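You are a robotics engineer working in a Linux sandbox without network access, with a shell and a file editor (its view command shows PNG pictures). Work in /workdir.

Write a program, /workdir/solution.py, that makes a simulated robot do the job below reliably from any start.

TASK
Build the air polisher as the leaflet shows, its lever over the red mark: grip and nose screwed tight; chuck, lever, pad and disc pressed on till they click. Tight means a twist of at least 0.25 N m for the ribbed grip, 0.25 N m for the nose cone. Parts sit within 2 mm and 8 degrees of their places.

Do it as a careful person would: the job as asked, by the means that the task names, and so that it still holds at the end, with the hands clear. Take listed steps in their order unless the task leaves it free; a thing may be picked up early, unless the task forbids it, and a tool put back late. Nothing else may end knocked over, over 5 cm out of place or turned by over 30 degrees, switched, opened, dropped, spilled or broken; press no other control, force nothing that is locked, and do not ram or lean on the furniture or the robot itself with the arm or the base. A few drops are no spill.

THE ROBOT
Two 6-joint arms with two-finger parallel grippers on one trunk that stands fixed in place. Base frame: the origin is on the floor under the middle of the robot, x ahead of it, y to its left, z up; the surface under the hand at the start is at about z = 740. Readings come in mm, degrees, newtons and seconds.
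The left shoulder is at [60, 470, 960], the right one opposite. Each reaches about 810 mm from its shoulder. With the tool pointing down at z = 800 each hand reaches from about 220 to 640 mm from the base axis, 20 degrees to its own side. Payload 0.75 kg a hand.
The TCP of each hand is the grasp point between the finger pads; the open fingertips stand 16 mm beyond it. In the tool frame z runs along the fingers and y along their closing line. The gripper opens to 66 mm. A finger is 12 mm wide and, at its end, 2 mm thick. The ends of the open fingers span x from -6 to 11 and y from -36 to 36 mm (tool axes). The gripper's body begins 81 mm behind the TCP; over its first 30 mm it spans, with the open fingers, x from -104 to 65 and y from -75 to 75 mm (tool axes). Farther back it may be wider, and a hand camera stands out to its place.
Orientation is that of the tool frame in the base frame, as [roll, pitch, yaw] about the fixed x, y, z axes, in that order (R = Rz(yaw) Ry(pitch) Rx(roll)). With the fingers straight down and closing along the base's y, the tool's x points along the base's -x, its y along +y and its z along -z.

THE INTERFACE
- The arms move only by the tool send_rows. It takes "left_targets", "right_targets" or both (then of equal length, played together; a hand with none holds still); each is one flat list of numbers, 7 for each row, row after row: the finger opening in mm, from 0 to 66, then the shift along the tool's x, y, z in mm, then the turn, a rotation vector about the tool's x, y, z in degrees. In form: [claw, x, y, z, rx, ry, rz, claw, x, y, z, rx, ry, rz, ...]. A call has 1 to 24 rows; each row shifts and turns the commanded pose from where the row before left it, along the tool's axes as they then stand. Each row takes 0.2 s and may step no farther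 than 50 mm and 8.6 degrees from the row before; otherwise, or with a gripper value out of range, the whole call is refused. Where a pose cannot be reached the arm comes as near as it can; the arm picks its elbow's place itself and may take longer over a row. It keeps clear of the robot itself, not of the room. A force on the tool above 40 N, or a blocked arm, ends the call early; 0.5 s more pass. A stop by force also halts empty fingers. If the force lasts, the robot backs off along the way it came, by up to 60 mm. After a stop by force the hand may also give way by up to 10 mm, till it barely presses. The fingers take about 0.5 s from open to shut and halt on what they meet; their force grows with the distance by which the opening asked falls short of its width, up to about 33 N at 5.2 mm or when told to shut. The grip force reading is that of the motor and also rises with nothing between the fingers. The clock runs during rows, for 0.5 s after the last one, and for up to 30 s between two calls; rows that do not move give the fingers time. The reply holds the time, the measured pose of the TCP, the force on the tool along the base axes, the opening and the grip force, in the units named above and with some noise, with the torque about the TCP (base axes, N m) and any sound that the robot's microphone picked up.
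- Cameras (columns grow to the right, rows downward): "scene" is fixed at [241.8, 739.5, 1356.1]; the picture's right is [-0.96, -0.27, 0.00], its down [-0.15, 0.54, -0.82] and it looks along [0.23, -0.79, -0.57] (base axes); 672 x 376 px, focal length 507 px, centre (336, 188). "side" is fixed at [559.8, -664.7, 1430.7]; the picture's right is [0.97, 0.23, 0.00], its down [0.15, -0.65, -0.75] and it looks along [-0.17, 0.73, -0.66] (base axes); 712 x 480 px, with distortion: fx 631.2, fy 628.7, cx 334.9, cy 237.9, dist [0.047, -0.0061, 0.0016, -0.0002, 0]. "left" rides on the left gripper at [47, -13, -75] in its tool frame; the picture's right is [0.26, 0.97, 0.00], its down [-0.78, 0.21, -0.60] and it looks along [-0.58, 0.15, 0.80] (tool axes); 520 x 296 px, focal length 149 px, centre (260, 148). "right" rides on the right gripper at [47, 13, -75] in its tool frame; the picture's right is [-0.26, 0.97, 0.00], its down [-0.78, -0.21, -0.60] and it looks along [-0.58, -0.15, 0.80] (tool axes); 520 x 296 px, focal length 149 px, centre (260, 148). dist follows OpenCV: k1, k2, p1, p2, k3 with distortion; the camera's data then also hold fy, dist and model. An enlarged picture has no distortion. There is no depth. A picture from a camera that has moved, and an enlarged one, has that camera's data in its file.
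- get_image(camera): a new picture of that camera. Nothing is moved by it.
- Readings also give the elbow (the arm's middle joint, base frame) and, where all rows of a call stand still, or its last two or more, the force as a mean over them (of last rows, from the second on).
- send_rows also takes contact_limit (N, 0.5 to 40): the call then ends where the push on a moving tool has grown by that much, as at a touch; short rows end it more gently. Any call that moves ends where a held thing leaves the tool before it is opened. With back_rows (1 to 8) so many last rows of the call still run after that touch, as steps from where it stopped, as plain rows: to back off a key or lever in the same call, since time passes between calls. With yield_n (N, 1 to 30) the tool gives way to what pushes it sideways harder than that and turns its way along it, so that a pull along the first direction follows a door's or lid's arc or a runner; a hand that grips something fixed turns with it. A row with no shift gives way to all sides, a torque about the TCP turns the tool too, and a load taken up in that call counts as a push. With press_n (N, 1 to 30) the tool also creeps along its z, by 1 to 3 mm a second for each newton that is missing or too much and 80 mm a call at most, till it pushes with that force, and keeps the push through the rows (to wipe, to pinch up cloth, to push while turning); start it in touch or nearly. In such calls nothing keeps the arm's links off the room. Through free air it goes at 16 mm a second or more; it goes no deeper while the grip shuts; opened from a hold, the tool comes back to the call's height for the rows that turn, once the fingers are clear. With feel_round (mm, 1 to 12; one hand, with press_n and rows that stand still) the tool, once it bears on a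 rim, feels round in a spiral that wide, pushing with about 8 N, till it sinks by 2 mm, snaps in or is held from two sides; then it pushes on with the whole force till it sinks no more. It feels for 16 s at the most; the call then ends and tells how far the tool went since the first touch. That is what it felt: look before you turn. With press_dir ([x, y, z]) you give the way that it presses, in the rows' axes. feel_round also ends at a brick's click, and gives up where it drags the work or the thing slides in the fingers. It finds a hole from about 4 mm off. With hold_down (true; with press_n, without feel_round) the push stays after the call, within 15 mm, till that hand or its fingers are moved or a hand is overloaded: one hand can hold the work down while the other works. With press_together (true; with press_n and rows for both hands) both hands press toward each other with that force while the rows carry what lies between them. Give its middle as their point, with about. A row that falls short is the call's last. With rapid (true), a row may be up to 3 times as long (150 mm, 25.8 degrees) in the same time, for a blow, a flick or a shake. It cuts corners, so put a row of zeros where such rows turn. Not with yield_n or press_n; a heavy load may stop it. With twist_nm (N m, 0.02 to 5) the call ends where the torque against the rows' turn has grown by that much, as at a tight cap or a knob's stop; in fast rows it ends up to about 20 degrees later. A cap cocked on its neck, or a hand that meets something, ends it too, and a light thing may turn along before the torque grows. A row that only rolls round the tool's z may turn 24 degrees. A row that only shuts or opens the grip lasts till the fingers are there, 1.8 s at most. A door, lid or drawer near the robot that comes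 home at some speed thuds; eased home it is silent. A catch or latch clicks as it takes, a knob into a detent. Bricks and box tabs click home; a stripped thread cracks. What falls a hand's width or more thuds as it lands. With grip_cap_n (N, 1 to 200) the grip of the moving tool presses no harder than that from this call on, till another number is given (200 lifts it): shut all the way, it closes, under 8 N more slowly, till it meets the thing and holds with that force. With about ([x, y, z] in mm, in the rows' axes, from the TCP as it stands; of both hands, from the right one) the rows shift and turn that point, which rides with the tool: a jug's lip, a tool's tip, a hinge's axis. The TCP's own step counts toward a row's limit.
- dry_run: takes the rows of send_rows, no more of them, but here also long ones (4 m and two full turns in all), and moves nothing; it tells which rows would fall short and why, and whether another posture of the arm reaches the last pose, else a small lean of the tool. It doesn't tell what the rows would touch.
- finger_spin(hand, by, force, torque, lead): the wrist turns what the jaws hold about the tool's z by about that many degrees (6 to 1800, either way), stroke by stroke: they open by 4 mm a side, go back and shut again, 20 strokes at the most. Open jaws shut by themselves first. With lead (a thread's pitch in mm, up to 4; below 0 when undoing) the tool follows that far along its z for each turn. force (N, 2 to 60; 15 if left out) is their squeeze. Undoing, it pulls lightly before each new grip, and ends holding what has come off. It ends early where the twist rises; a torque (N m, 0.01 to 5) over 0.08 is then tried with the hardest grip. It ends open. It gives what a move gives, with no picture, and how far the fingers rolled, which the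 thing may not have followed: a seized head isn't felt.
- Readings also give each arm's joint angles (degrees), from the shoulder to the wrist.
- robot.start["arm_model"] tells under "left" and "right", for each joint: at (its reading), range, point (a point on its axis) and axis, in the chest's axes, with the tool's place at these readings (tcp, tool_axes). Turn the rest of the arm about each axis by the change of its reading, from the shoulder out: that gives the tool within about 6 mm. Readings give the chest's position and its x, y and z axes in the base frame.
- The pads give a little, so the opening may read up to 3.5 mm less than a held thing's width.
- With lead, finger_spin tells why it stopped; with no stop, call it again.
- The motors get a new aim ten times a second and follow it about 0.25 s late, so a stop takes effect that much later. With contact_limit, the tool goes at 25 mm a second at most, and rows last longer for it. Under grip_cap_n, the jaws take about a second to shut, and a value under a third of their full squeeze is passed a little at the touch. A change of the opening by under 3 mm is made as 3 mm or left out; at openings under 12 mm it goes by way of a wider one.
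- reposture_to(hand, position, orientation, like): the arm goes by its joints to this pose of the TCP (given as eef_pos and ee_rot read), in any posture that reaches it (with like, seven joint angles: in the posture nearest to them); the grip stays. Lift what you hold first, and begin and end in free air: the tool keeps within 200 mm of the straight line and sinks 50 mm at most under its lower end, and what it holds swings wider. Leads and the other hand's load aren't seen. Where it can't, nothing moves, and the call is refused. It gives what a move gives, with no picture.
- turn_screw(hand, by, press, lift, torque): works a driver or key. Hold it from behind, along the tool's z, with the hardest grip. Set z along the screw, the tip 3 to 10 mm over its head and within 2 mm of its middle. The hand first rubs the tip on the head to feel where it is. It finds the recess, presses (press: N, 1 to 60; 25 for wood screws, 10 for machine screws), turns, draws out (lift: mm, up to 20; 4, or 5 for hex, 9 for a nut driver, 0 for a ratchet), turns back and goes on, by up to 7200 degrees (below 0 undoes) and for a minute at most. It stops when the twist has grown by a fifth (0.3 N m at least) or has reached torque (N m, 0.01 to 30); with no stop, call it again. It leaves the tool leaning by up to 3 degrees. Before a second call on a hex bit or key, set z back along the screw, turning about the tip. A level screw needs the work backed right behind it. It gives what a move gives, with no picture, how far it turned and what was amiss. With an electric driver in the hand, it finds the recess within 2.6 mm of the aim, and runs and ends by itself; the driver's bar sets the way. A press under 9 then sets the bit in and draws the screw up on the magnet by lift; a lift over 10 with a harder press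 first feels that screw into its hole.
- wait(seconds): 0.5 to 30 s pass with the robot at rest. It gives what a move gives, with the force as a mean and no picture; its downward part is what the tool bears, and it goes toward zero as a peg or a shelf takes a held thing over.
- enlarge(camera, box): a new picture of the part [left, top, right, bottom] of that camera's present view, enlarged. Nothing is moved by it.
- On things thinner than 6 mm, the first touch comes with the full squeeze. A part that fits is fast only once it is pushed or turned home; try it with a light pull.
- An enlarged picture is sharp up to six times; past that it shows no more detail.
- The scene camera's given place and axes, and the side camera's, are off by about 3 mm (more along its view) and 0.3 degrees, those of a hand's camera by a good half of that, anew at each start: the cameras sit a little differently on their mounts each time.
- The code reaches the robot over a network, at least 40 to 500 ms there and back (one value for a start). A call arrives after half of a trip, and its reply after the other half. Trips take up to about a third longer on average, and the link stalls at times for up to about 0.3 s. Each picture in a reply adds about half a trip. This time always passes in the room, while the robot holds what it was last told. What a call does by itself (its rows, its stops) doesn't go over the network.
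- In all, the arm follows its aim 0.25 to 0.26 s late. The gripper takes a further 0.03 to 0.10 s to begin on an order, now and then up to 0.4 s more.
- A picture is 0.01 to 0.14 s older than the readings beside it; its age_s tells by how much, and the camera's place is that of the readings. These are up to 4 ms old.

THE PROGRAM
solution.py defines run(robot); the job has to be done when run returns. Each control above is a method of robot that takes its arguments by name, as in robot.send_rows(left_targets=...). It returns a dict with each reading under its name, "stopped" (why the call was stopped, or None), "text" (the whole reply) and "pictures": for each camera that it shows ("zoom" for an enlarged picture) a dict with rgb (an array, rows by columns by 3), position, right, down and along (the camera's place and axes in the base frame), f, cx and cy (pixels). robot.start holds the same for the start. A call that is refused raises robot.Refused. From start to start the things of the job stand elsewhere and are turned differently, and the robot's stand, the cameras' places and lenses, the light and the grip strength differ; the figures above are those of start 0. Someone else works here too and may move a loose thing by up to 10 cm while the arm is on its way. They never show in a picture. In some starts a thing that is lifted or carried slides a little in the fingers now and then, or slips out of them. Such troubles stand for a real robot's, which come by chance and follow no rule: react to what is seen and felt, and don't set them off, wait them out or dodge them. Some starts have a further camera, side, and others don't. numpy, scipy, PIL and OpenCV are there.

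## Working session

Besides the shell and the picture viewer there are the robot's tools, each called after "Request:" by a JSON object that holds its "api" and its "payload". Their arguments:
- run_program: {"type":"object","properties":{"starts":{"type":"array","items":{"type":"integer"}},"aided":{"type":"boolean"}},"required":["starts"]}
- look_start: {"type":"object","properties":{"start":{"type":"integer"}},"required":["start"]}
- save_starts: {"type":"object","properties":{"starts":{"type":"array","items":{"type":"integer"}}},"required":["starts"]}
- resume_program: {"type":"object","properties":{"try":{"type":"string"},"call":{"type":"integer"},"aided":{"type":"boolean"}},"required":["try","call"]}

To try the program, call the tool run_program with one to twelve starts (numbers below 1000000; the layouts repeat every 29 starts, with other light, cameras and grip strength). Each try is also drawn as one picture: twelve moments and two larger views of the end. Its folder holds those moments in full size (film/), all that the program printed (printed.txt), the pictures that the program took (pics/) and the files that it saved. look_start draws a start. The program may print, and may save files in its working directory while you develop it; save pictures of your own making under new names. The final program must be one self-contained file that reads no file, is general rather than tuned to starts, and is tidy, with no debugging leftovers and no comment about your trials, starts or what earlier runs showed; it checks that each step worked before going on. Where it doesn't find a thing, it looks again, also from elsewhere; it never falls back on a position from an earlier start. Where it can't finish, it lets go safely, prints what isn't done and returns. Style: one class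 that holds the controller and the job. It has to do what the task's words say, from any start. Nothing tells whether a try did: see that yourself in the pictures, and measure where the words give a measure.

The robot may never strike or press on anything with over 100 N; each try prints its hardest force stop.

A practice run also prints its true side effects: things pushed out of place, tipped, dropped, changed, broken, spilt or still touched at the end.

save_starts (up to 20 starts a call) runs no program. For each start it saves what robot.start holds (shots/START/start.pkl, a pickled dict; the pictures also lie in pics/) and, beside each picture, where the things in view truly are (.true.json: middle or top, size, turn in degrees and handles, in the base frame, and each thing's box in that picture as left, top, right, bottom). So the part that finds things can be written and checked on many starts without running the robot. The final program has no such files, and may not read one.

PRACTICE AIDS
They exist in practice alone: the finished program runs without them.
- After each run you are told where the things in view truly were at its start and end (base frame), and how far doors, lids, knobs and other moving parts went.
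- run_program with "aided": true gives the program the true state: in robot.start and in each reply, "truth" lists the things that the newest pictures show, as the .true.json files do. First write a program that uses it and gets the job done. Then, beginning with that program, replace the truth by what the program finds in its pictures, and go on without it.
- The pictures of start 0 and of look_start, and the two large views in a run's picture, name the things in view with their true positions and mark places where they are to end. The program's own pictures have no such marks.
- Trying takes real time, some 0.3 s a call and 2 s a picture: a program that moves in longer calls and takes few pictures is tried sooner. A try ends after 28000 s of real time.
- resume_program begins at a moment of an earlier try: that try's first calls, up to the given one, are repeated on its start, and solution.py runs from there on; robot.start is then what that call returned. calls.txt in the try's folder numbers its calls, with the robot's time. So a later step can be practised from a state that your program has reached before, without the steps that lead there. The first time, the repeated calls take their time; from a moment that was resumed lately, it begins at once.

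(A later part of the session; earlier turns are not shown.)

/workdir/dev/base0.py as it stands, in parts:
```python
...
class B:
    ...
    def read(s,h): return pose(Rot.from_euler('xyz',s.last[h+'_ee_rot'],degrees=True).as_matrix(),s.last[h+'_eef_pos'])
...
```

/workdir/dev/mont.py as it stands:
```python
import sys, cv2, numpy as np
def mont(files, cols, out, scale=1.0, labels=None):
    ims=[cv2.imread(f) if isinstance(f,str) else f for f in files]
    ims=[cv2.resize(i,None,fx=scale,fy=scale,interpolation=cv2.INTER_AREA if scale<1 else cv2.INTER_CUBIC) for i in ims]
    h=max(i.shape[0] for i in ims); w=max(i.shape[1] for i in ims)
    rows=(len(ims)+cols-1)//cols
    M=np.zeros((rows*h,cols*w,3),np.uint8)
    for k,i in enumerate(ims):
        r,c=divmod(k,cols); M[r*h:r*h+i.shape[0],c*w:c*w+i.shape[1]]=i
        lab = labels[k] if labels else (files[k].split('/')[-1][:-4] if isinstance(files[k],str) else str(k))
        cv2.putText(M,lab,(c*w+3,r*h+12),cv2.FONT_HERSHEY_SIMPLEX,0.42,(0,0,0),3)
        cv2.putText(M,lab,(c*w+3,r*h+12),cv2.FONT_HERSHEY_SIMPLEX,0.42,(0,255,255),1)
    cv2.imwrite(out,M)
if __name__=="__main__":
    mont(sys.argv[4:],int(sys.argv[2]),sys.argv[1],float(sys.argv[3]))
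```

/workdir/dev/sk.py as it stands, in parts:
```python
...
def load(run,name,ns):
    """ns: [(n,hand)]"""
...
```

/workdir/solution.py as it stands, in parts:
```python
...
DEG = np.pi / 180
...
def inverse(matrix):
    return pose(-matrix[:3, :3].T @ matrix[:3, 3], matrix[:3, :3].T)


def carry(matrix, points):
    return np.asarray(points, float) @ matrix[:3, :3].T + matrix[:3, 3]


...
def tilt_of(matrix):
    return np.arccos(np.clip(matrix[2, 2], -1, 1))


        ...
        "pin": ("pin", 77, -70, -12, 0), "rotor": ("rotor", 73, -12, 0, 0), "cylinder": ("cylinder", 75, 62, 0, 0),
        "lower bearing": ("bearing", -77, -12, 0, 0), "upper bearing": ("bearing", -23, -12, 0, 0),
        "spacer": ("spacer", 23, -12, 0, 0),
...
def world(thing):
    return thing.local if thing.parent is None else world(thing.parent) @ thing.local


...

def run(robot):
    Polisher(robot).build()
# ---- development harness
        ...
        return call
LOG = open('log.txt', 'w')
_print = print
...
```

View /workdir/dev/m1.png

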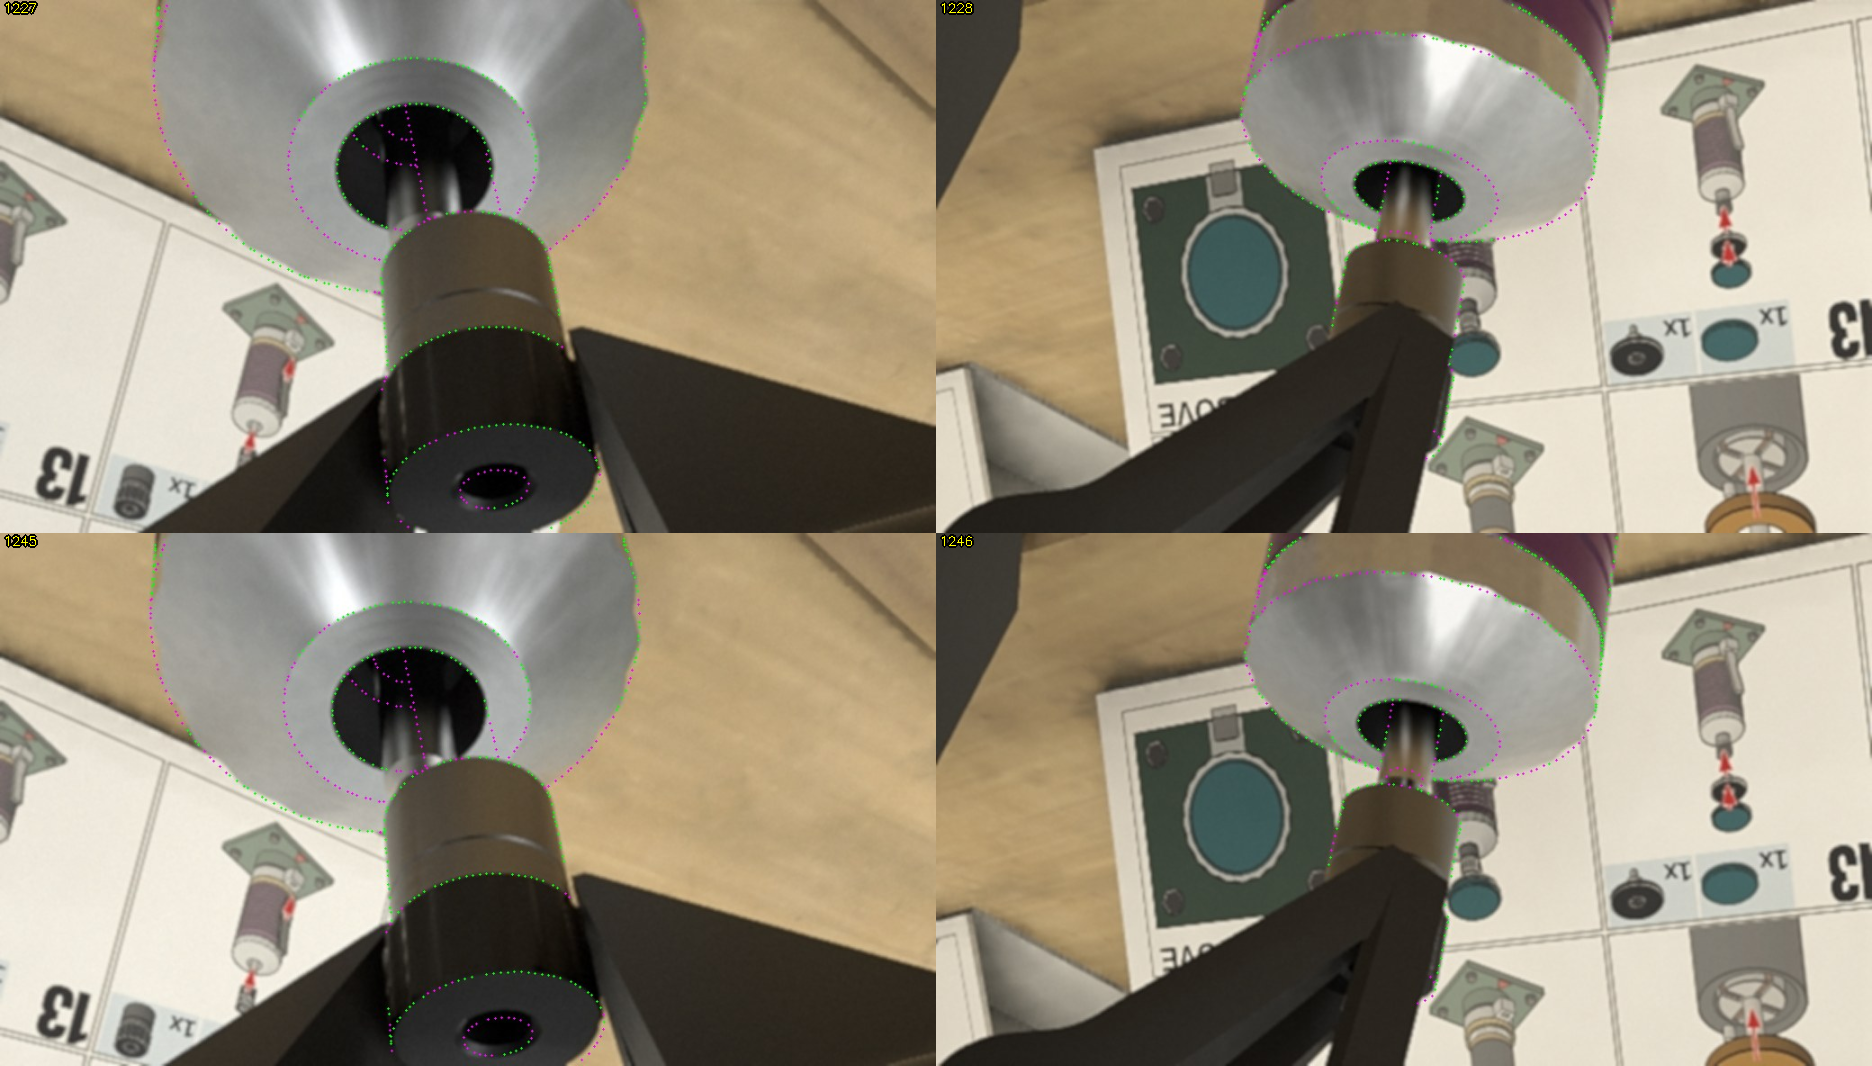

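```bash
cd /workdir; cat dev/off.py | head -40; cat > dev/drift.py <<'E'
exec(open('/workdir/solution.py').read().split('def run(robot):\n    t0')[0].replace("LOG = open('log.txt', 'w')","LOG=sys.stdout"))
import glob
for run in sys.argv[1:]:
  for st in ('vane_4','upper_bearing','spacer','grip','nose','lever','chuck','disc'):
    try: n,s=pickle.load(open('/workdir/runs/%s/snap_%s.pkl'%(run,st),'rb'))
    except Exception as e: continue
    T=s['things']; F=inverse(world(T['fixture']))
    out=[]
    for k,z in (('tail',0),('pin',70),('rotor',91),('upper bearing',12),('spacer',16),('grip',76),('nose',30),('chuck',27),('pad',20)):
        t=T[k]
        if t.parent is not None and t.parent.kind!='board':
            P=F@world(t); p=carry(P,(0,0,z)); out.append('%s(%.1f,%.1f,%.1f|%.1f)'%(k[:3],*p,tilt_of(P)/DEG))
    _print(run[-2:],st[:7].ljust(7),' '.join(out))
E
python dev/drift.py 040_start{30,32,33,34,37,40,41,43}
```

```text
import glob,pickle,json,sys,time
exec(''.join(open(f).read() for f in sorted(glob.glob('/workdir/src/[a-g]_*.py'))))
np.set_printoptions(precision=0,suppress=True,linewidth=300)
def layout(s):
    st=pickle.load(open(f'/workdir/shots/{s}/start.pkl','rb'))
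    T={}
    for f in glob.glob(f'/workdir/shots/{s}/pics/*.true.json'):
        for t in json.load(open(f))['things']: T[t['name']]=t
    job=Polisher(SimpleNamespace(start=st))
    lv=spread(1,1)
    for hand,(n,k) in dict(left=('rotor','rotor'),right=('nose cone','nose')).items():
        yaw=(T[n]['yaw']+90)*DEG; c=np.array([*T[n]['centre'][:2],756.])-pose(yaw=yaw)[:3,:3]@np.array([*BOARDS[hand][k][1:3],0])
        b=job.add(hand+' board','board',pose(c,yaw=yaw),None,lv)
        for name,(kind,x,y,z,yw) in BOARDS[hand].items(): job.add(name,kind,pose((x,y,z),yaw=yw*DEG),b,lv)
    job.add('fixture','fixture',pose((495.,0,740)),None,lv)
    return job
def seat(job,name):
    plan=STEPS[name]; job.hand_over(job.things[name],job.things[plan.base],spread(1,1),job.seat_of(plan))
def prep(job,name):
    if 'vane' in name:
        r=job.things['rotor']; job.hand_over(r,r.parent,spread(1,1),pose(world(r)[:3,3],yaw=-yaw_of(STEPS[name].seat)))
30 vane_4  tai(0.1,0.4,32.6|0.5) pin(20.0,0.3,119.7|0.3) rot(0.7,0.9,162.7|0.5)
30 upper_b tai(-0.1,0.4,32.6|0.9) pin(19.4,0.9,119.7|0.4) rot(-0.2,1.0,162.6|0.2) upp(-0.2,0.9,123.4|0.3)
30 spacer  tai(-0.1,0.4,32.6|0.6) pin(19.3,0.9,119.6|0.5) rot(-0.6,0.6,162.6|0.5) upp(-0.3,0.9,123.3|0.4) spa(-0.1,0.5,139.9|0.8)
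30 grip    tai(-0.1,-0.1,32.7|0.4) pin(18.9,-0.1,119.7|0.9) rot(-0.7,0.3,162.5|0.4) upp(-0.5,0.3,123.4|0.5) spa(-0.4,-0.0,139.8|1.0) gri(-0.4,0.1,131.4|0.2)
30 nose    tai(-0.1,-0.2,32.6|0.2) pin(18.8,-0.3,119.6|1.0) rot(-0.5,0.6,162.4|0.3) upp(-0.2,0.2,123.3|0.4) spa(-0.1,-0.2,139.8|1.2) gri(-0.4,-0.0,131.5|0.4) nos(-0.3,0.3,150.0|0.2)
30 lever   tai(-0.2,0.2,32.2|0.4) pin(18.3,0.8,119.5|1.3) rot(-1.5,-0.3,162.3|0.9) upp(-0.8,0.3,123.2|0.8) spa(-0.8,-0.1,139.6|1.3) gri(-1.4,0.1,131.5|0.7) nos(-1.1,-0.1,150.2|0.7)
30 chuck   tai(-0.1,0.1,32.2|0.2) pin(19.1,0.9,119.3|0.8) rot(-0.2,0.2,162.4|0.3) upp(0.1,0.4,123.2|0.2) spa(0.4,-0.0,139.6|1.4) gri(0.1,-0.2,131.5|0.1) nos(0.3,0.2,150.1|0.4) chu(0.3,0.3,178.2|1.4)
30 disc    tai(-0.1,0.1,32.1|0.3) pin(19.4,0.5,119.2|0.6) rot(0.2,-0.5,162.2|0.5) upp(0.4,-0.1,123.0|0.4) spa(0.7,-0.5,139.5|1.7) gri(0.5,-1.1,131.3|0.6) nos(0.7,-0.3,149.7|0.6) chu(0.7,-0.4,178.3|0.8) pad(0.4,-0.5,199.3|0.3)
32 vane_4  tai(0.9,0.5,32.8|0.3) pin(19.0,2.6,120.0|2.3) rot(0.9,-0.1,162.9|0.7)
32 upper_b tai(0.4,0.5,32.7|0.3) pin(18.9,1.9,119.9|1.6) rot(-0.6,1.0,162.8|0.4) upp(-0.7,1.0,123.5|0.5)
32 spacer  tai(0.5,0.4,32.7|0.4) pin(19.6,1.6,119.9|1.2) rot(-0.4,0.8,162.8|0.4) upp(-0.3,0.6,123.6|0.4) spa(-0.3,1.1,140.2|1.2)
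32 grip    tai(-0.1,0.1,32.7|0.2) pin(18.3,1.7,119.7|2.6) rot(-1.1,0.2,162.7|0.6) upp(-0.7,0.1,123.5|0.4) spa(-0.7,0.6,139.8|1.5) gri(-0.3,0.2,131.6|0.2)
32 nose    tai(-0.2,-0.0,32.7|0.2) pin(18.0,1.2,119.8|2.4) rot(-1.3,-0.4,162.8|0.7) upp(-0.7,0.0,123.6|0.5) spa(-0.8,0.5,139.9|1.6) gri(-0.5,-0.0,131.8|0.3) nos(-0.4,0.3,150.2|0.2)
32 lever   tai(-0.2,0.3,32.4|0.7) pin(17.4,1.9,119.7|2.8) rot(-2.2,0.2,162.6|1.0) upp(-1.4,0.8,123.4|0.5) spa(-1.7,1.3,139.6|2.1) gri(-0.7,0.6,131.7|0.4) nos(-1.5,0.6,150.2|0.7)
32 chuck   tai(-0.1,0.2,32.3|0.3) pin(18.4,1.8,119.5|2.4) rot(-2.0,-0.0,162.6|1.1) upp(-0.4,0.6,123.4|0.4) spa(-0.4,1.1,139.6|1.6) gri(0.7,0.2,131.7|0.5) nos(-0.3,0.3,150.2|0.2) chu(-1.0,-0.0,178.3|0.8)
32 disc    tai(-0.0,0.2,32.2|0.4) pin(18.9,1.6,119.3|2.2) rot(-1.4,-0.4,162.4|1.0) upp(0.1,0.5,123.2|0.6) spa(0.2,0.9,139.5|1.3) gri(1.6,-0.2,131.5|1.0) nos(0.3,0.1,149.7|0.3) chu(-0.4,-0.3,178.4|0.6) pad(-0.6,-0.3,199.5|0.3)
33 vane_4  tai(0.7,0.6,32.5|0.1) pin(19.9,0.7,119.7|0.9) rot(0.5,-0.0,162.6|0.7)
33 upper_b tai(0.4,0.5,32.5|0.7) pin(20.5,1.2,119.5|0.4) rot(0.6,0.6,162.4|0.2) upp(1.0,0.5,123.1|0.2)
33 spacer  tai(0.3,0.5,32.5|0.7) pin(20.7,1.2,119.4|0.6) rot(0.5,0.5,162.4|0.3) upp(0.9,0.4,123.2|0.2) spa(0.8,0.2,138.9|0.2)
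33 grip    tai(-0.0,-0.0,32.7|0.2) pin(19.1,-0.0,119.9|0.5) rot(-0.5,0.1,162.6|0.2) upp(-0.4,-0.2,123.4|0.6) spa(-0.7,-0.0,139.2|0.6) gri(-0.4,-0.2,131.4|0.2)
33 nose    tai(-0.1,-0.1,32.7|0.3) pin(19.5,0.1,119.9|0.4) rot(-0.9,0.2,162.5|0.4) upp(-0.5,-0.0,123.4|0.7) spa(-0.8,0.1,139.2|0.6) gri(-0.6,-0.1,131.5|0.4) nos(-0.5,0.2,150.1|0.3)
33 lever   tai(-0.3,0.2,32.3|0.6) pin(19.0,0.6,119.8|0.5) rot(-1.7,0.6,162.4|0.6) upp(-1.2,0.5,123.3|0.9) spa(-1.5,0.6,139.1|0.9) gri(-1.2,0.2,131.7|0.5) nos(-1.4,0.5,150.0|1.0)
33 chuck   tai(-0.2,0.2,32.3|0.3) pin(19.5,0.7,119.7|0.4) rot(-1.0,-0.1,162.4|0.6) upp(-0.6,0.3,123.3|0.6) spa(-0.8,0.3,139.1|0.6) gri(-0.2,-0.3,131.6|0.2) nos(-0.3,0.4,150.0|0.2) chu(-0.7,0.3,178.5|1.1)
33 disc    tai(-0.1,0.2,32.2|0.0) pin(19.9,0.4,119.5|0.4) rot(-0.8,-0.9,162.3|0.9) upp(-0.2,-0.1,123.1|0.4) spa(-0.3,-0.1,138.9|0.4) gri(0.9,-0.4,131.5|0.7) nos(0.2,0.0,149.6|0.2) chu(-0.3,-0.3,178.4|0.7) pad(-0.3,-0.3,199.3|0.3)
34 vane_4  tai(0.6,0.2,32.5|0.7) pin(17.5,0.6,120.4|2.0) rot(-0.4,-0.3,162.6|0.5)
34 upper_b tai(0.2,0.3,32.5|0.5) pin(18.9,0.7,120.2|0.7) rot(0.1,-0.3,162.5|0.4) upp(0.3,0.3,123.2|0.2)
34 spacer  tai(0.3,0.2,32.5|0.5) pin(19.3,0.2,120.2|0.7) rot(0.5,-0.2,162.5|0.2) upp(0.9,-0.1,123.2|0.2) spa(0.4,0.2,139.0|0.3)
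34 grip    tai(-0.1,-0.2,32.8|0.1) pin(17.9,-0.9,120.6|1.3) rot(0.2,0.2,162.7|0.4) upp(0.1,-0.2,123.6|0.2) spa(0.1,-0.0,139.3|0.1) gri(-0.4,-0.1,131.5|0.2)
34 nose    tai(-0.0,-0.2,32.8|0.2) pin(17.5,-1.1,120.7|1.7) rot(-0.3,0.1,162.6|0.3) upp(0.0,-0.1,123.6|0.3) spa(0.1,-0.2,139.4|0.2) gri(-0.5,-0.2,131.7|0.3) nos(-0.4,0.1,150.3|0.2)
34 lever   tai(-0.1,0.2,32.3|0.7) pin(17.0,-0.4,120.5|1.9) rot(-1.1,1.0,162.4|0.5) upp(-0.6,0.9,123.4|0.7) spa(-0.5,0.9,139.1|0.5) gri(-0.8,0.4,131.7|0.3) nos(-1.3,0.7,150.1|0.9)
34 chuck   tai(0.0,0.2,32.3|0.3) pin(17.8,-0.6,120.3|1.5) rot(-0.5,0.7,162.3|0.4) upp(0.2,0.6,123.3|0.3) spa(0.3,0.6,139.0|0.1) gri(0.6,-0.1,131.6|0.4) nos(0.0,0.2,150.0|0.2) chu(0.4,-0.0,178.5|0.3)
34 disc    tai(0.1,0.1,32.1|0.1) pin(18.0,-1.2,120.1|1.5) rot(-0.2,-0.2,162.1|0.1) upp(0.5,-0.1,123.1|0.1) spa(0.6,-0.2,138.8|0.2) gri(1.2,-0.8,131.4|0.9) nos(0.4,-0.5,149.6|0.2) chu(0.7,-1.0,178.3|0.3) pad(0.6,-1.1,199.3|0.3)
37 vane_4  tai(1.0,0.5,32.6|0.5) pin(21.2,0.6,119.9|0.6) rot(0.1,0.9,162.8|0.7)
37 upper_b tai(0.8,0.4,32.6|0.8) pin(21.0,1.3,119.7|0.4) rot(0.7,1.1,162.7|0.3) upp(1.0,1.0,123.4|0.2)
37 spacer  tai(0.8,0.4,32.5|0.7) pin(21.0,1.2,119.6|0.4) rot(0.7,1.1,162.6|0.3) upp(1.0,1.2,123.3|0.3) spa(0.8,0.8,140.0|0.9)
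37 grip    tai(0.2,-0.0,32.6|0.4) pin(18.9,1.0,119.8|1.4) rot(0.1,0.8,162.5|0.2) upp(-0.3,0.3,123.4|0.6) spa(-0.6,-0.3,139.7|1.3) gri(-0.3,0.0,131.5|0.2)
37 nose    tai(-0.1,-0.2,32.5|0.2) pin(19.0,1.1,119.7|1.7) rot(0.2,0.1,162.3|0.5) upp(-0.5,0.2,123.3|0.5) spa(-0.6,-0.4,139.6|1.2) gri(-0.5,-0.1,131.6|0.3) nos(-0.3,0.2,150.0|0.2)
37 lever   tai(-0.1,0.2,32.2|0.5) pin(18.7,2.0,119.6|1.8) rot(-0.3,0.4,162.3|0.5) upp(-0.8,0.8,123.2|0.8) spa(-1.0,0.3,139.5|1.1) gri(-1.0,0.2,131.6|0.6) nos(-0.8,0.2,150.1|0.5)
37 chuck   tai(0.0,0.2,32.1|0.4) pin(19.3,2.1,119.5|1.8) rot(0.0,0.2,162.3|0.6) upp(-0.2,0.9,123.2|0.5) spa(-0.2,0.3,139.5|1.0) gri(0.1,0.2,131.5|0.2) nos(-0.1,0.4,150.0|0.1) chu(0.2,0.2,178.7|0.3)
37 disc    tai(0.1,0.1,32.0|0.3) pin(19.7,2.0,119.3|1.6) rot(0.8,-0.2,162.1|0.9) upp(0.3,0.6,123.0|0.2) spa(0.4,0.0,139.3|1.2) gri(1.0,0.2,131.3|0.5) nos(0.4,-0.0,149.7|0.3) chu(1.1,-0.2,178.5|0.4) pad(1.1,-0.3,199.4|0.2)
40 vane_4  tai(0.8,0.5,32.5|0.3) pin(19.8,0.7,119.8|0.5) rot(0.7,0.1,162.6|0.5)
40 upper_b tai(0.4,0.4,32.5|0.4) pin(21.2,1.3,119.8|1.0) rot(1.1,0.1,162.5|0.5) upp(1.2,0.4,123.3|0.2)
40 spacer  tai(0.5,0.5,32.5|0.2) pin(21.2,1.1,119.7|1.0) rot(1.0,0.1,162.4|0.4) upp(1.1,0.1,123.3|0.4) spa(0.6,0.2,138.9|0.3)
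40 grip    tai(0.1,0.2,32.7|0.3) pin(19.3,0.4,120.1|0.9) rot(-0.1,0.3,162.6|0.1) upp(0.0,-0.1,123.5|0.7) spa(-0.3,0.1,139.2|0.5) gri(-0.2,0.3,131.4|0.2)
40 nose    tai(-0.1,0.0,32.8|0.2) pin(19.7,0.2,120.2|0.7) rot(-0.7,0.4,162.5|0.3) upp(0.1,-0.3,123.6|0.6) spa(-0.3,-0.4,139.4|0.3) gri(-0.6,-0.0,131.8|0.4) nos(-0.4,0.3,150.2|0.1)
40 lever   tai(-0.1,0.4,32.2|0.5) pin(19.8,-0.2,119.7|0.3) rot(-0.8,-0.2,162.1|0.5) upp(0.2,-0.8,123.2|0.7) spa(-0.1,-1.1,138.9|0.6) gri(-0.8,0.3,131.4|0.2) nos(-0.8,-0.1,149.8|0.9)
41 vane_4  tai(0.9,0.3,32.6|0.2) pin(18.5,-0.5,119.9|1.6) rot(1.1,-0.7,162.6|1.0)
41 upper_b tai(0.7,0.1,32.6|0.2) pin(20.3,-0.2,119.8|0.3) rot(0.9,0.2,162.6|0.1) upp(0.8,-0.1,123.3|0.2)
41 spacer  tai(0.6,0.2,32.5|0.2) pin(20.2,-0.1,119.7|0.4) rot(0.1,0.6,162.6|0.5) upp(0.3,0.3,123.3|0.6) spa(0.3,0.4,140.0|1.0)
41 grip    tai(-0.0,-0.1,32.7|0.2) pin(18.6,-0.9,120.0|0.6) rot(-0.5,0.8,162.6|0.6) upp(-0.7,0.3,123.4|0.8) spa(-0.5,0.4,139.9|1.1) gri(-0.2,-0.0,131.4|0.1)
41 nose    tai(-0.2,-0.3,32.6|0.2) pin(18.6,-1.1,119.9|0.6) rot(-0.2,0.5,162.4|0.4) upp(-0.6,0.2,123.4|0.5) spa(-0.4,0.2,139.9|1.1) gri(-0.3,-0.2,131.5|0.3) nos(-0.1,0.0,150.2|0.2)
41 lever   tai(0.0,0.2,32.3|0.5) pin(18.1,-0.3,119.8|1.0) rot(-0.9,1.0,162.2|0.6) upp(-1.1,0.9,123.2|0.9) spa(-1.0,0.8,139.7|0.9) gri(-0.7,0.2,131.5|0.5) nos(-0.8,0.2,150.0|0.8)
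43 vane_4  tai(0.6,0.1,32.5|0.4) pin(20.0,0.4,119.7|0.5) rot(-0.6,0.4,162.6|0.4)
43 upper_b tai(0.3,0.1,32.5|0.6) pin(20.9,1.4,119.5|1.0) rot(1.2,0.9,162.5|0.7) upp(0.9,0.8,123.3|0.1)
43 spacer  tai(0.3,0.1,32.5|0.7) pin(20.9,1.2,119.5|0.9) rot(1.1,0.7,162.5|0.5) upp(1.2,0.9,123.3|0.2) spa(0.9,1.0,139.0|0.2)
43 grip    tai(0.0,-0.2,32.6|0.1) pin(19.4,0.3,119.8|1.3) rot(-0.2,0.1,162.5|0.2) upp(-0.2,-0.0,123.4|0.4) spa(-0.3,0.0,139.1|0.4) gri(-0.2,-0.0,131.4|0.2)
43 nose    tai(-0.1,-0.2,32.7|0.2) pin(19.9,0.1,119.9|1.0) rot(0.1,0.2,162.4|0.4) upp(-0.2,0.1,123.6|0.3) spa(-0.2,-0.1,139.2|0.3) gri(-0.3,-0.1,131.6|0.3) nos(-0.2,0.1,150.1|0.2)
43 lever   tai(-0.1,0.2,32.2|0.3) pin(19.7,1.6,119.5|1.1) rot(-0.3,0.7,162.2|0.2) upp(-0.5,0.5,123.2|0.5) spa(-0.6,0.4,138.9|0.4) gri(-1.0,0.5,131.4|0.7) nos(-0.7,0.4,150.0|0.3)
43 chuck   tai(-0.1,0.1,32.2|0.2) pin(20.2,1.6,119.5|1.2) rot(-0.0,0.4,162.3|0.3) upp(0.0,0.5,123.2|0.2) spa(-0.0,0.4,138.9|0.2) gri(0.2,0.3,131.4|0.2) nos(-0.1,0.3,150.0|0.1) chu(0.6,-0.4,178.5|0.4)
43 disc    tai(0.1,0.1,32.0|0.2) pin(20.3,1.6,119.3|1.1) rot(0.2,0.3,162.1|0.3) upp(0.2,0.4,123.1|0.2) spa(0.1,0.3,138.8|0.2) gri(0.5,0.4,131.2|0.3) nos(0.3,0.0,149.7|0.2) chu(0.5,-0.6,178.4|0.2) pad(0.4,-0.6,199.4|0.4)
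```

```bash
cd /workdir; python dev/mont.py dev/m1.png 3 0.6 runs/040_start41/ov/{1216,1217,1219}.jpg runs/040_start40/ov/{1421,1424,1425}.jpg runs/040_start40/ov/{1433,1434,1456}.jpg; cat src/d_sight.py
```

```text
# ---------------------------------------------------------------- fitting shapes to pictures

BINS = 8


def frame(name, local, parent=None, form=None):
    """A rigid thing: its pose in its parent, and its shape if it has one."""
    return SimpleNamespace(name=name, local=local, parent=parent, form=form, slot=None, lost=False, strayed=False)


def world(thing):
    return thing.local if thing.parent is None else world(thing.parent) @ thing.local


def lineage(thing):
    return [] if thing is None else [thing] + lineage(thing.parent)


def middle(thing):
    return carry(world(thing), middle_of(thing.form))


def skin_of(thing):
    return carry(world(thing), thing.form.skin)


def top_of(thing):
    return skin_of(thing)[:, 2].max()


def level_spread(thing, shift, angle):
    """A covariance of a thing's pose, along the base axes and about its middle."""
    return spread(shift, angle, pose(middle_of(thing.form), world(thing)[:3, :3].T))


def among(thing, things):
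    return any(thing is each for each in things)


def count_of(samples):
    return sum(len(sample.points) for sample in samples)


def view_of(picture, camera):
    """A picture made ready for fitting: colour gradients, and edge strength by direction."""
    image = cv2.GaussianBlur(np.asarray(picture["rgb"], np.float32), (0, 0), 0.9)
    gx, gy = (cv2.Sobel(image, cv2.CV_32F, *order, scale=0.125) for order in ((1, 0), (0, 1)))
    xx, yy, xy = ((a * b).mean(axis=2) for a, b in ((gx, gx), (gy, gy), (gx, gy)))
    floor = 0.7 + 1.5 * np.sqrt(np.median(xx + yy)) + 0.012 * cv2.blur(image.mean(axis=2), (7, 7))
    tensor = np.dstack([xx - yy, 2 * xy]) / (floor ** 2)[..., None]
    return SimpleNamespace(camera=camera, f=float(picture["f"]), rgb=picture["rgb"], gx=gx, gy=gy, floor=floor,
                           centre=np.array([picture["cx"], picture["cy"]]) - 0.5, size=np.array(image.shape[1::-1]),
                           tensor=tensor, maps={})


def edge_maps(view, blur):
    """For each direction, how near each pixel is to an edge of that direction."""
    if blur not in view.maps:
        layers = []
        for angle in np.arange(BINS) * 2 * np.pi / BINS:
            along = view.tensor @ np.float32([np.cos(angle), np.sin(angle)])
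            power = np.maximum(2.5 * along - 1.5 * np.linalg.norm(view.tensor, axis=2), 0)
            layer = cv2.GaussianBlur(1 - 1 / np.sqrt(1 + 0.5 * power), (0, 0), blur)
            layers.append(layer - cv2.GaussianBlur(layer, (0, 0), 2 * blur + 3))
        view.maps[blur] = np.pad(np.array(layers) * np.hypot(1, blur / 1.5), ((0, 0), (1, 1), (1, 1)))
    return view.maps[blur]


def project(view, points):
    local = carry(inverse(world(view.camera)), points)
    return local[..., :2] / np.maximum(local[..., 2:], 1e-3) * view.f + view.centre, local[..., 2]


def ray_of(view, pixels):
    camera = world(view.camera)
    flat = (np.asarray(pixels, float) - view.centre) / view.f
    return camera[:3, 3], flat @ camera[:3, :2].T + camera[:3, 2]


def redness(view, point):
    """By what share of its brightness red exceeds green around a point."""
    red, green, blue = cv2.getRectSubPix(np.float32(view.rgb), (3, 3), tuple(project(view, point)[0])).mean(axis=(0, 1))
    return (red - green) / (red + green + blue + 1)


def visible_edges(view, things, covers, pitch=4.0, margin=0):
    """Samples, about pitch pixels apart, of those edges of the things that the view should show."""
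    eye = world(view.camera)[:3, 3]
    samples = []
    for thing in things:
        place = world(thing)
        points, tangents, outward, labels = outline_of(thing.form, carry(inverse(place), eye))
        pixels, depth = project(view, carry(place, points))
        length = np.linalg.norm(project(view, carry(place, points + tangents * SPACING))[0] - pixels, axis=1)
        keep = (depth > 20) & (pixels > 2 - margin).all(axis=1) & (pixels < view.size - 3 + margin).all(axis=1)
        keep &= np.diff(np.floor(np.cumsum(np.minimum(length, pitch)) / pitch), prepend=0) > 0
        keep = np.flatnonzero(keep)
        lifted = carry(place, points + 0.25 * outward)
        for cover in [thing] + [each for each in covers if each is not thing]:
            if len(keep):
                back = inverse(world(cover))
                keep = keep[~hides(cover.form, carry(back, lifted[keep]), carry(back, eye))]
        if len(keep):
            samples.append(SimpleNamespace(view=view, thing=thing, points=points[keep], tangents=tangents[keep],
                                           labels=labels[keep]))
    return samples


def linearise(sample, free):
    """Pixels, edge normals, depths, and how the pixels move with each free frame's twist."""
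    view, place = sample.view, world(sample.thing)
    camera = world(view.camera)
    points = carry(place, sample.points)
    pixels, depth = project(view, points)
    flat = (pixels - view.centre) / view.f
    gain = (camera[:3, :2].T[None] - flat[:, :, None] * camera[:3, 2]) * (view.f / depth)[:, None, None]
    along = unit(np.einsum("nij,nj->ni", gain, sample.tangents @ place[:3, :3].T))
    jacobian = np.zeros((len(points), 2, 6 * len(free)))
    carried, seeing = lineage(sample.thing), lineage(view.camera)
    for index, thing in enumerate(free):
        sign = among(thing, carried) - among(thing, seeing)
        if sign:
            axes = world(thing)
            local = gain @ axes[:3, :3]
            jacobian[:, :, 6 * index:6 * index + 3] = sign * local
            jacobian[:, :, 6 * index + 3:6 * index + 6] = sign * np.cross(carry(inverse(axes), points)[:, None], local)
    return pixels, along[:, ::-1] * (1, -1), depth, jacobian


def nearest_edges(view, pixels, normals, reach):
    """Along each normal: the offset of the likeliest edge in the picture and its strength (0 to 1)."""
    offsets = np.arange(-np.ceil(reach * 2 + 1.5), np.ceil(reach * 2 + 1.5) + 0.1, 0.5)
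    tangents = normals[:, ::-1] * (1, -1)
    gx = gy = 0
    for slide in (-1.2, 1.2):
        spots = (pixels + slide * tangents)[:, None] + offsets[:, None] * normals[:, None]
        u, v = np.float32(spots[..., 0]), np.float32(spots[..., 1])
        gx = gx + 0.5 * cv2.remap(view.gx, u, v, cv2.INTER_CUBIC)
        gy = gy + 0.5 * cv2.remap(view.gy, u, v, cv2.INTER_CUBIC)
    across = ((gx * normals[:, :1, None] + gy * normals[:, 1:, None]) ** 2).mean(axis=2)
    along = ((gx * tangents[:, :1, None] + gy * tangents[:, 1:, None]) ** 2).mean(axis=2)
    floor = cv2.remap(view.floor, u, v, cv2.INTER_LINEAR, borderMode=cv2.BORDER_REPLICATE)
    strength = 1 - 1 / np.sqrt(1 + 0.5 * np.maximum(across - 4 * along, 0) / floor ** 2)
    size = np.sqrt(across)
    before, middle, after = size[:, :-2], size[:, 1:-1], size[:, 2:]
    peak = (middle > before) & (middle >= after)
    exact = offsets[1:-1] + 0.25 * (before - after) / np.minimum(before - 2 * middle + after, -1e-9)
    strength = np.where(peak, strength[:, 1:-1], 0)
    best = np.argmax(strength * size[:, 1:-1] ** 0.25 * np.exp(-0.5 * (exact / reach) ** 2), axis=1)
    rows = np.arange(len(best))
    return np.where(strength[rows, best] > 0, exact[rows, best], 0), strength[rows, best]


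def nudge(free, twists):
    for thing, twist in zip(free, np.reshape(twists, (-1, 6))):
        thing.local = thing.local @ step_of(twist)


def edge_noise(view, depth):
    """Pixels by which one sample may be off; neighbours err together, which the factor allows for."""
    return 2.5 * np.hypot(0.35, 0.1 * view.f / depth)


def refine(samples, free, priors, cov, reaches):
    """Gauss-Newton on the free frames, from their priors and the edges; gives the joint covariance."""
    stiffness = np.linalg.inv(cov)
    for reach in reaches:
        offset = np.concatenate([twist_between(prior, thing.local) for prior, thing in zip(priors, free)])
        rows = [(np.zeros((0, len(offset))), np.zeros(0), np.zeros(0), np.zeros(0))]
        for sample in samples:
            pixels, normals, depth, jacobian = linearise(sample, free)
            width = np.maximum(reach, 0.2 * sample.view.f / np.median(depth))
            gap, strength = nearest_edges(sample.view, pixels, normals, width)
            rows.append((np.einsum("ni,nij->nj", normals, jacobian), gap,
                         strength / edge_noise(sample.view, depth) ** 2, np.full(len(gap), width)))
        slope, gap, trust, width = (np.concatenate(column) for column in zip(*rows))
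        change = np.zeros(len(offset))
        for _ in range(3):
            weight = trust / (1 + ((gap - slope @ change) / (0.9 * width)) ** 2) ** 2
            normal = stiffness + slope.T @ (slope * weight[:, None])
            change = np.linalg.solve(normal, slope.T @ (weight * gap) - stiffness @ offset)
        nudge(free, change)
    return np.linalg.inv(normal)


def agreement(samples):
    """Per sample: how well an edge in the picture bears it out (0 to 1)."""
    scores = [np.zeros(0)]
    for sample in samples:
        pixels, normals, depth, _ = linearise(sample, [])
        width = max(1.0, 0.3 * sample.view.f / np.median(depth))
        gap, strength = nearest_edges(sample.view, pixels, normals, width)
        scores.append(strength * np.exp(-0.5 * (gap / width) ** 2))
    return np.concatenate(scores)


def search(samples, free, cov, tries=3):
    """Moves the free frames to where the samples of one view fit best, within their uncertainty."""
    view = samples[0].view
    pixels, normals, _, jacobian = (np.concatenate(column) for column in zip(*(linearise(s, free) for s in samples)))
    every = slice(None, None, len(pixels) // 350 + 1)
    pixels, normals, jacobian = pixels[every], normals[every], jacobian[every]
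    bins = np.rint(np.arctan2(normals[:, 1], normals[:, 0]) / np.pi * BINS).astype(int) % BINS
    root = np.linalg.cholesky(cov)
    moves = (jacobian @ root).reshape(2 * len(pixels), -1)
    powers, modes = np.linalg.eigh(moves.T @ moves / len(pixels))
    modes, sizes = modes.T[powers > 0.16][::-1], np.sqrt(powers[powers > 0.16])[::-1]
    if not len(sizes):
        return
    moves = np.float32(moves @ modes.T)
    chance = np.random.default_rng(0)

    def merit(guesses, blur):
        spots = (np.float32(guesses) @ moves.T).reshape(len(guesses), -1, 2) + np.float32(pixels + 1.5)
        u, v = (np.clip(spots[..., k], 0, view.size[k] + 1).astype(np.int32) for k in (0, 1))
        return edge_maps(view, blur)[bins, v, u].mean(axis=1) - 0.002 * (guesses ** 2).sum(axis=1)

    blur = float(np.clip(np.rint(max(sizes[0] / 8, sizes[min(2, len(sizes) - 1)] / 3)), 2, 5))
    guesses = chance.standard_normal((5000, len(sizes))) * np.where(sizes > 0.5 * sizes[0], 1.6, 1.0)
    guesses[0] = 0
    guesses = guesses[np.argsort(-merit(guesses, blur))]
    priors, results = [thing.local for thing in free], []
    for _ in range(tries):
        best = guesses[0]
        guesses = guesses[np.linalg.norm((guesses - best) * sizes, axis=1) > 2.5 * blur]
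        for level in (blur, blur, 2.0, 2.0, 1.0, 1.0):
            crowd = best + chance.standard_normal((300, len(sizes))) * np.minimum(0.8 * level / sizes, 0.8)
            crowd[0] = best
            best = crowd[np.argsort(-merit(crowd, level))[:8]].mean(axis=0)
        nudge(free, root @ modes.T @ best)
        refine(samples, free, priors, cov, (3, 2, 1.5, 1))
        offset = np.concatenate([twist_between(prior, thing.local) for prior, thing in zip(priors, free)])
        doubt = 0.002 * (np.linalg.solve(root, offset) ** 2).sum()
        results.append((agreement(samples).mean() - doubt, [thing.local for thing in free]))
        for thing, prior in zip(free, priors):
            thing.local = prior
        if not len(guesses):
            break
    for thing, local in zip(free, max(results, key=lambda result: result[0])[1]):
        thing.local = local


def hidden_by(view, covers, height):
    """Where in a view the covers hide a level plane."""
    pixels = np.stack(np.meshgrid(*(np.arange(0, size, 2) for size in view.size)), axis=-1)
    eye, rays = ray_of(view, pixels.reshape(-1, 2))
    floor = eye + rays * (height - eye[2]) / np.minimum(rays[:, 2:], -0.05)
    backs = [inverse(world(cover)) for cover in covers]
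    mask = np.any([hides(cover.form, carry(back, floor), carry(back, eye)) for cover, back in zip(covers, backs)], axis=0)
    return cv2.resize(np.uint8(mask).reshape(pixels.shape[:2]), tuple(view.size.tolist()), interpolation=cv2.INTER_NEAREST)


def paper_in(view, fingers):
    """Where a view shows a leaflet: in the large patches, paler than wood, that run out of the picture or behind a finger."""
    red, _, blue = cv2.split(cv2.blur(np.float32(view.rgb), (3, 3)) + 1)
    wood = blue <= red * np.clip(1.25 * np.percentile((blue / red)[red >= np.median(red)], 20), 0.7, 0.85)
    pale = np.uint8(~wood & (blue > 1.4 * np.median(np.append(blue[wood], 90))))
    rim, mask = cv2.dilate(hidden_by(view, fingers, TABLE), np.ones((7, 7)), borderValue=1), np.zeros_like(pale)
    for patch in cv2.findContours(cv2.morphologyEx(pale, cv2.MORPH_OPEN, np.ones((7, 7))), cv2.RETR_EXTERNAL, cv2.CHAIN_APPROX_NONE)[0]:
        if cv2.contourArea(patch) > 300 and rim[patch[:, 0, 1], patch[:, 0, 0]].sum() > 15:
            cv2.fillConvexPoly(mask, cv2.convexHull(patch), 1)
    return cv2.dilate(mask, np.ones((7, 7)))


def blank_out(view, things, covers, height):
    """Wipes from a view the leaflets, the edges and outlines of known things, and all that the covers hide of a level plane."""
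    mask = hidden_by(view, covers, height) | paper_in(view, [cover for cover in covers if cover.name == "finger"])
    for sample in visible_edges(view, things, covers, pitch=1.0):
        mask[tuple(np.rint(linearise(sample, [])[0]).astype(int).T[::-1])] = 1
    for thing in things:
        skin = skin_of(thing)
        foot, depth = project(view, skin[skin[:, 2] < skin[:, 2].min() + 0.8])
        if depth.min() > 20 and thing.parent is None:
            cv2.polylines(mask, [cv2.convexHull(np.int32(np.rint(foot)))], True, 1, 2)
    mask = cv2.dilate(mask, np.ones((5, 5), np.uint8)) > 0
    view.tensor[mask], view.gx[mask], view.gy[mask], view.maps = 0, 0, 0, {}


def merits_of(view, things, shifts, blur):
    """How well a view bears things out, for each of many shifts."""
    back, samples = inverse(world(view.camera)), visible_edges(view, things, things, margin=1000)
    if not samples:
        return np.zeros(len(shifts))
    points = np.concatenate([carry(back @ world(sample.thing), sample.points) for sample in samples])
    normals = np.concatenate([linearise(sample, [])[1] for sample in samples])
    every, moved = slice(None, None, len(points) // 200 + 1), np.float32(shifts @ back[:3, :3].T)
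    bins = np.rint(np.arctan2(normals[every, 1], normals[every, 0]) / np.pi * BINS).astype(int) % BINS
    x, y, z = (moved[:, None, k] + np.float32(points[every, k]) for k in range(3))
    gain = np.float32(view.f) / np.maximum(z, 1)
    u, v = (np.clip(each * gain + np.float32(view.centre[k] + 1.5), 0, view.size[k] + 1).astype(np.int32)
            for k, each in enumerate((x, y)))
    return edge_maps(view, blur)[bins, v, u].mean(axis=1)


def scan(views, root, things, centre, radius, yaws, keep=4, rest=np.eye(4), floor=None):
    """Likely poses of a frame with its things, in a resting pose within a radius of the centre, or on the floor there."""
    scale = views[0].f / max(project(views[0], centre)[1], 80)
    blur = float(np.clip(np.rint(radius * scale / 60), 1, 3))
    stride = 1.3 * blur / scale
    ticks = np.arange(-radius, radius + stride, stride)
    shifts = np.stack(np.meshgrid(ticks, ticks, [0.0]), axis=-1).reshape(-1, 3)
    shifts = shifts[np.linalg.norm(shifts, axis=1) <= radius]
    if floor is not None:
        shifts[:, 2] = floor(centre + shifts) - centre[2]
    kept, parent, merits = root.local, np.eye(4) if root.parent is None else world(root.parent), []
    for yaw in yaws:
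        root.local = inverse(parent) @ pose(centre, yaw=yaw) @ rest
        merits.append(sum(merits_of(view, things, shifts, blur) for view in views))
    root.local, merits, found = kept, np.array(merits), []
    for _ in range(keep):
        row, column = np.unravel_index(np.argmax(merits), merits.shape)
        found.append(pose(centre + shifts[column], yaw=yaws[row]) @ rest)
        merits[np.ix_(abs(wrap(yaws - yaws[row])) < 15 * DEG, np.linalg.norm(shifts - shifts[column], axis=1) < 4 * stride)] = -1
    return found
```

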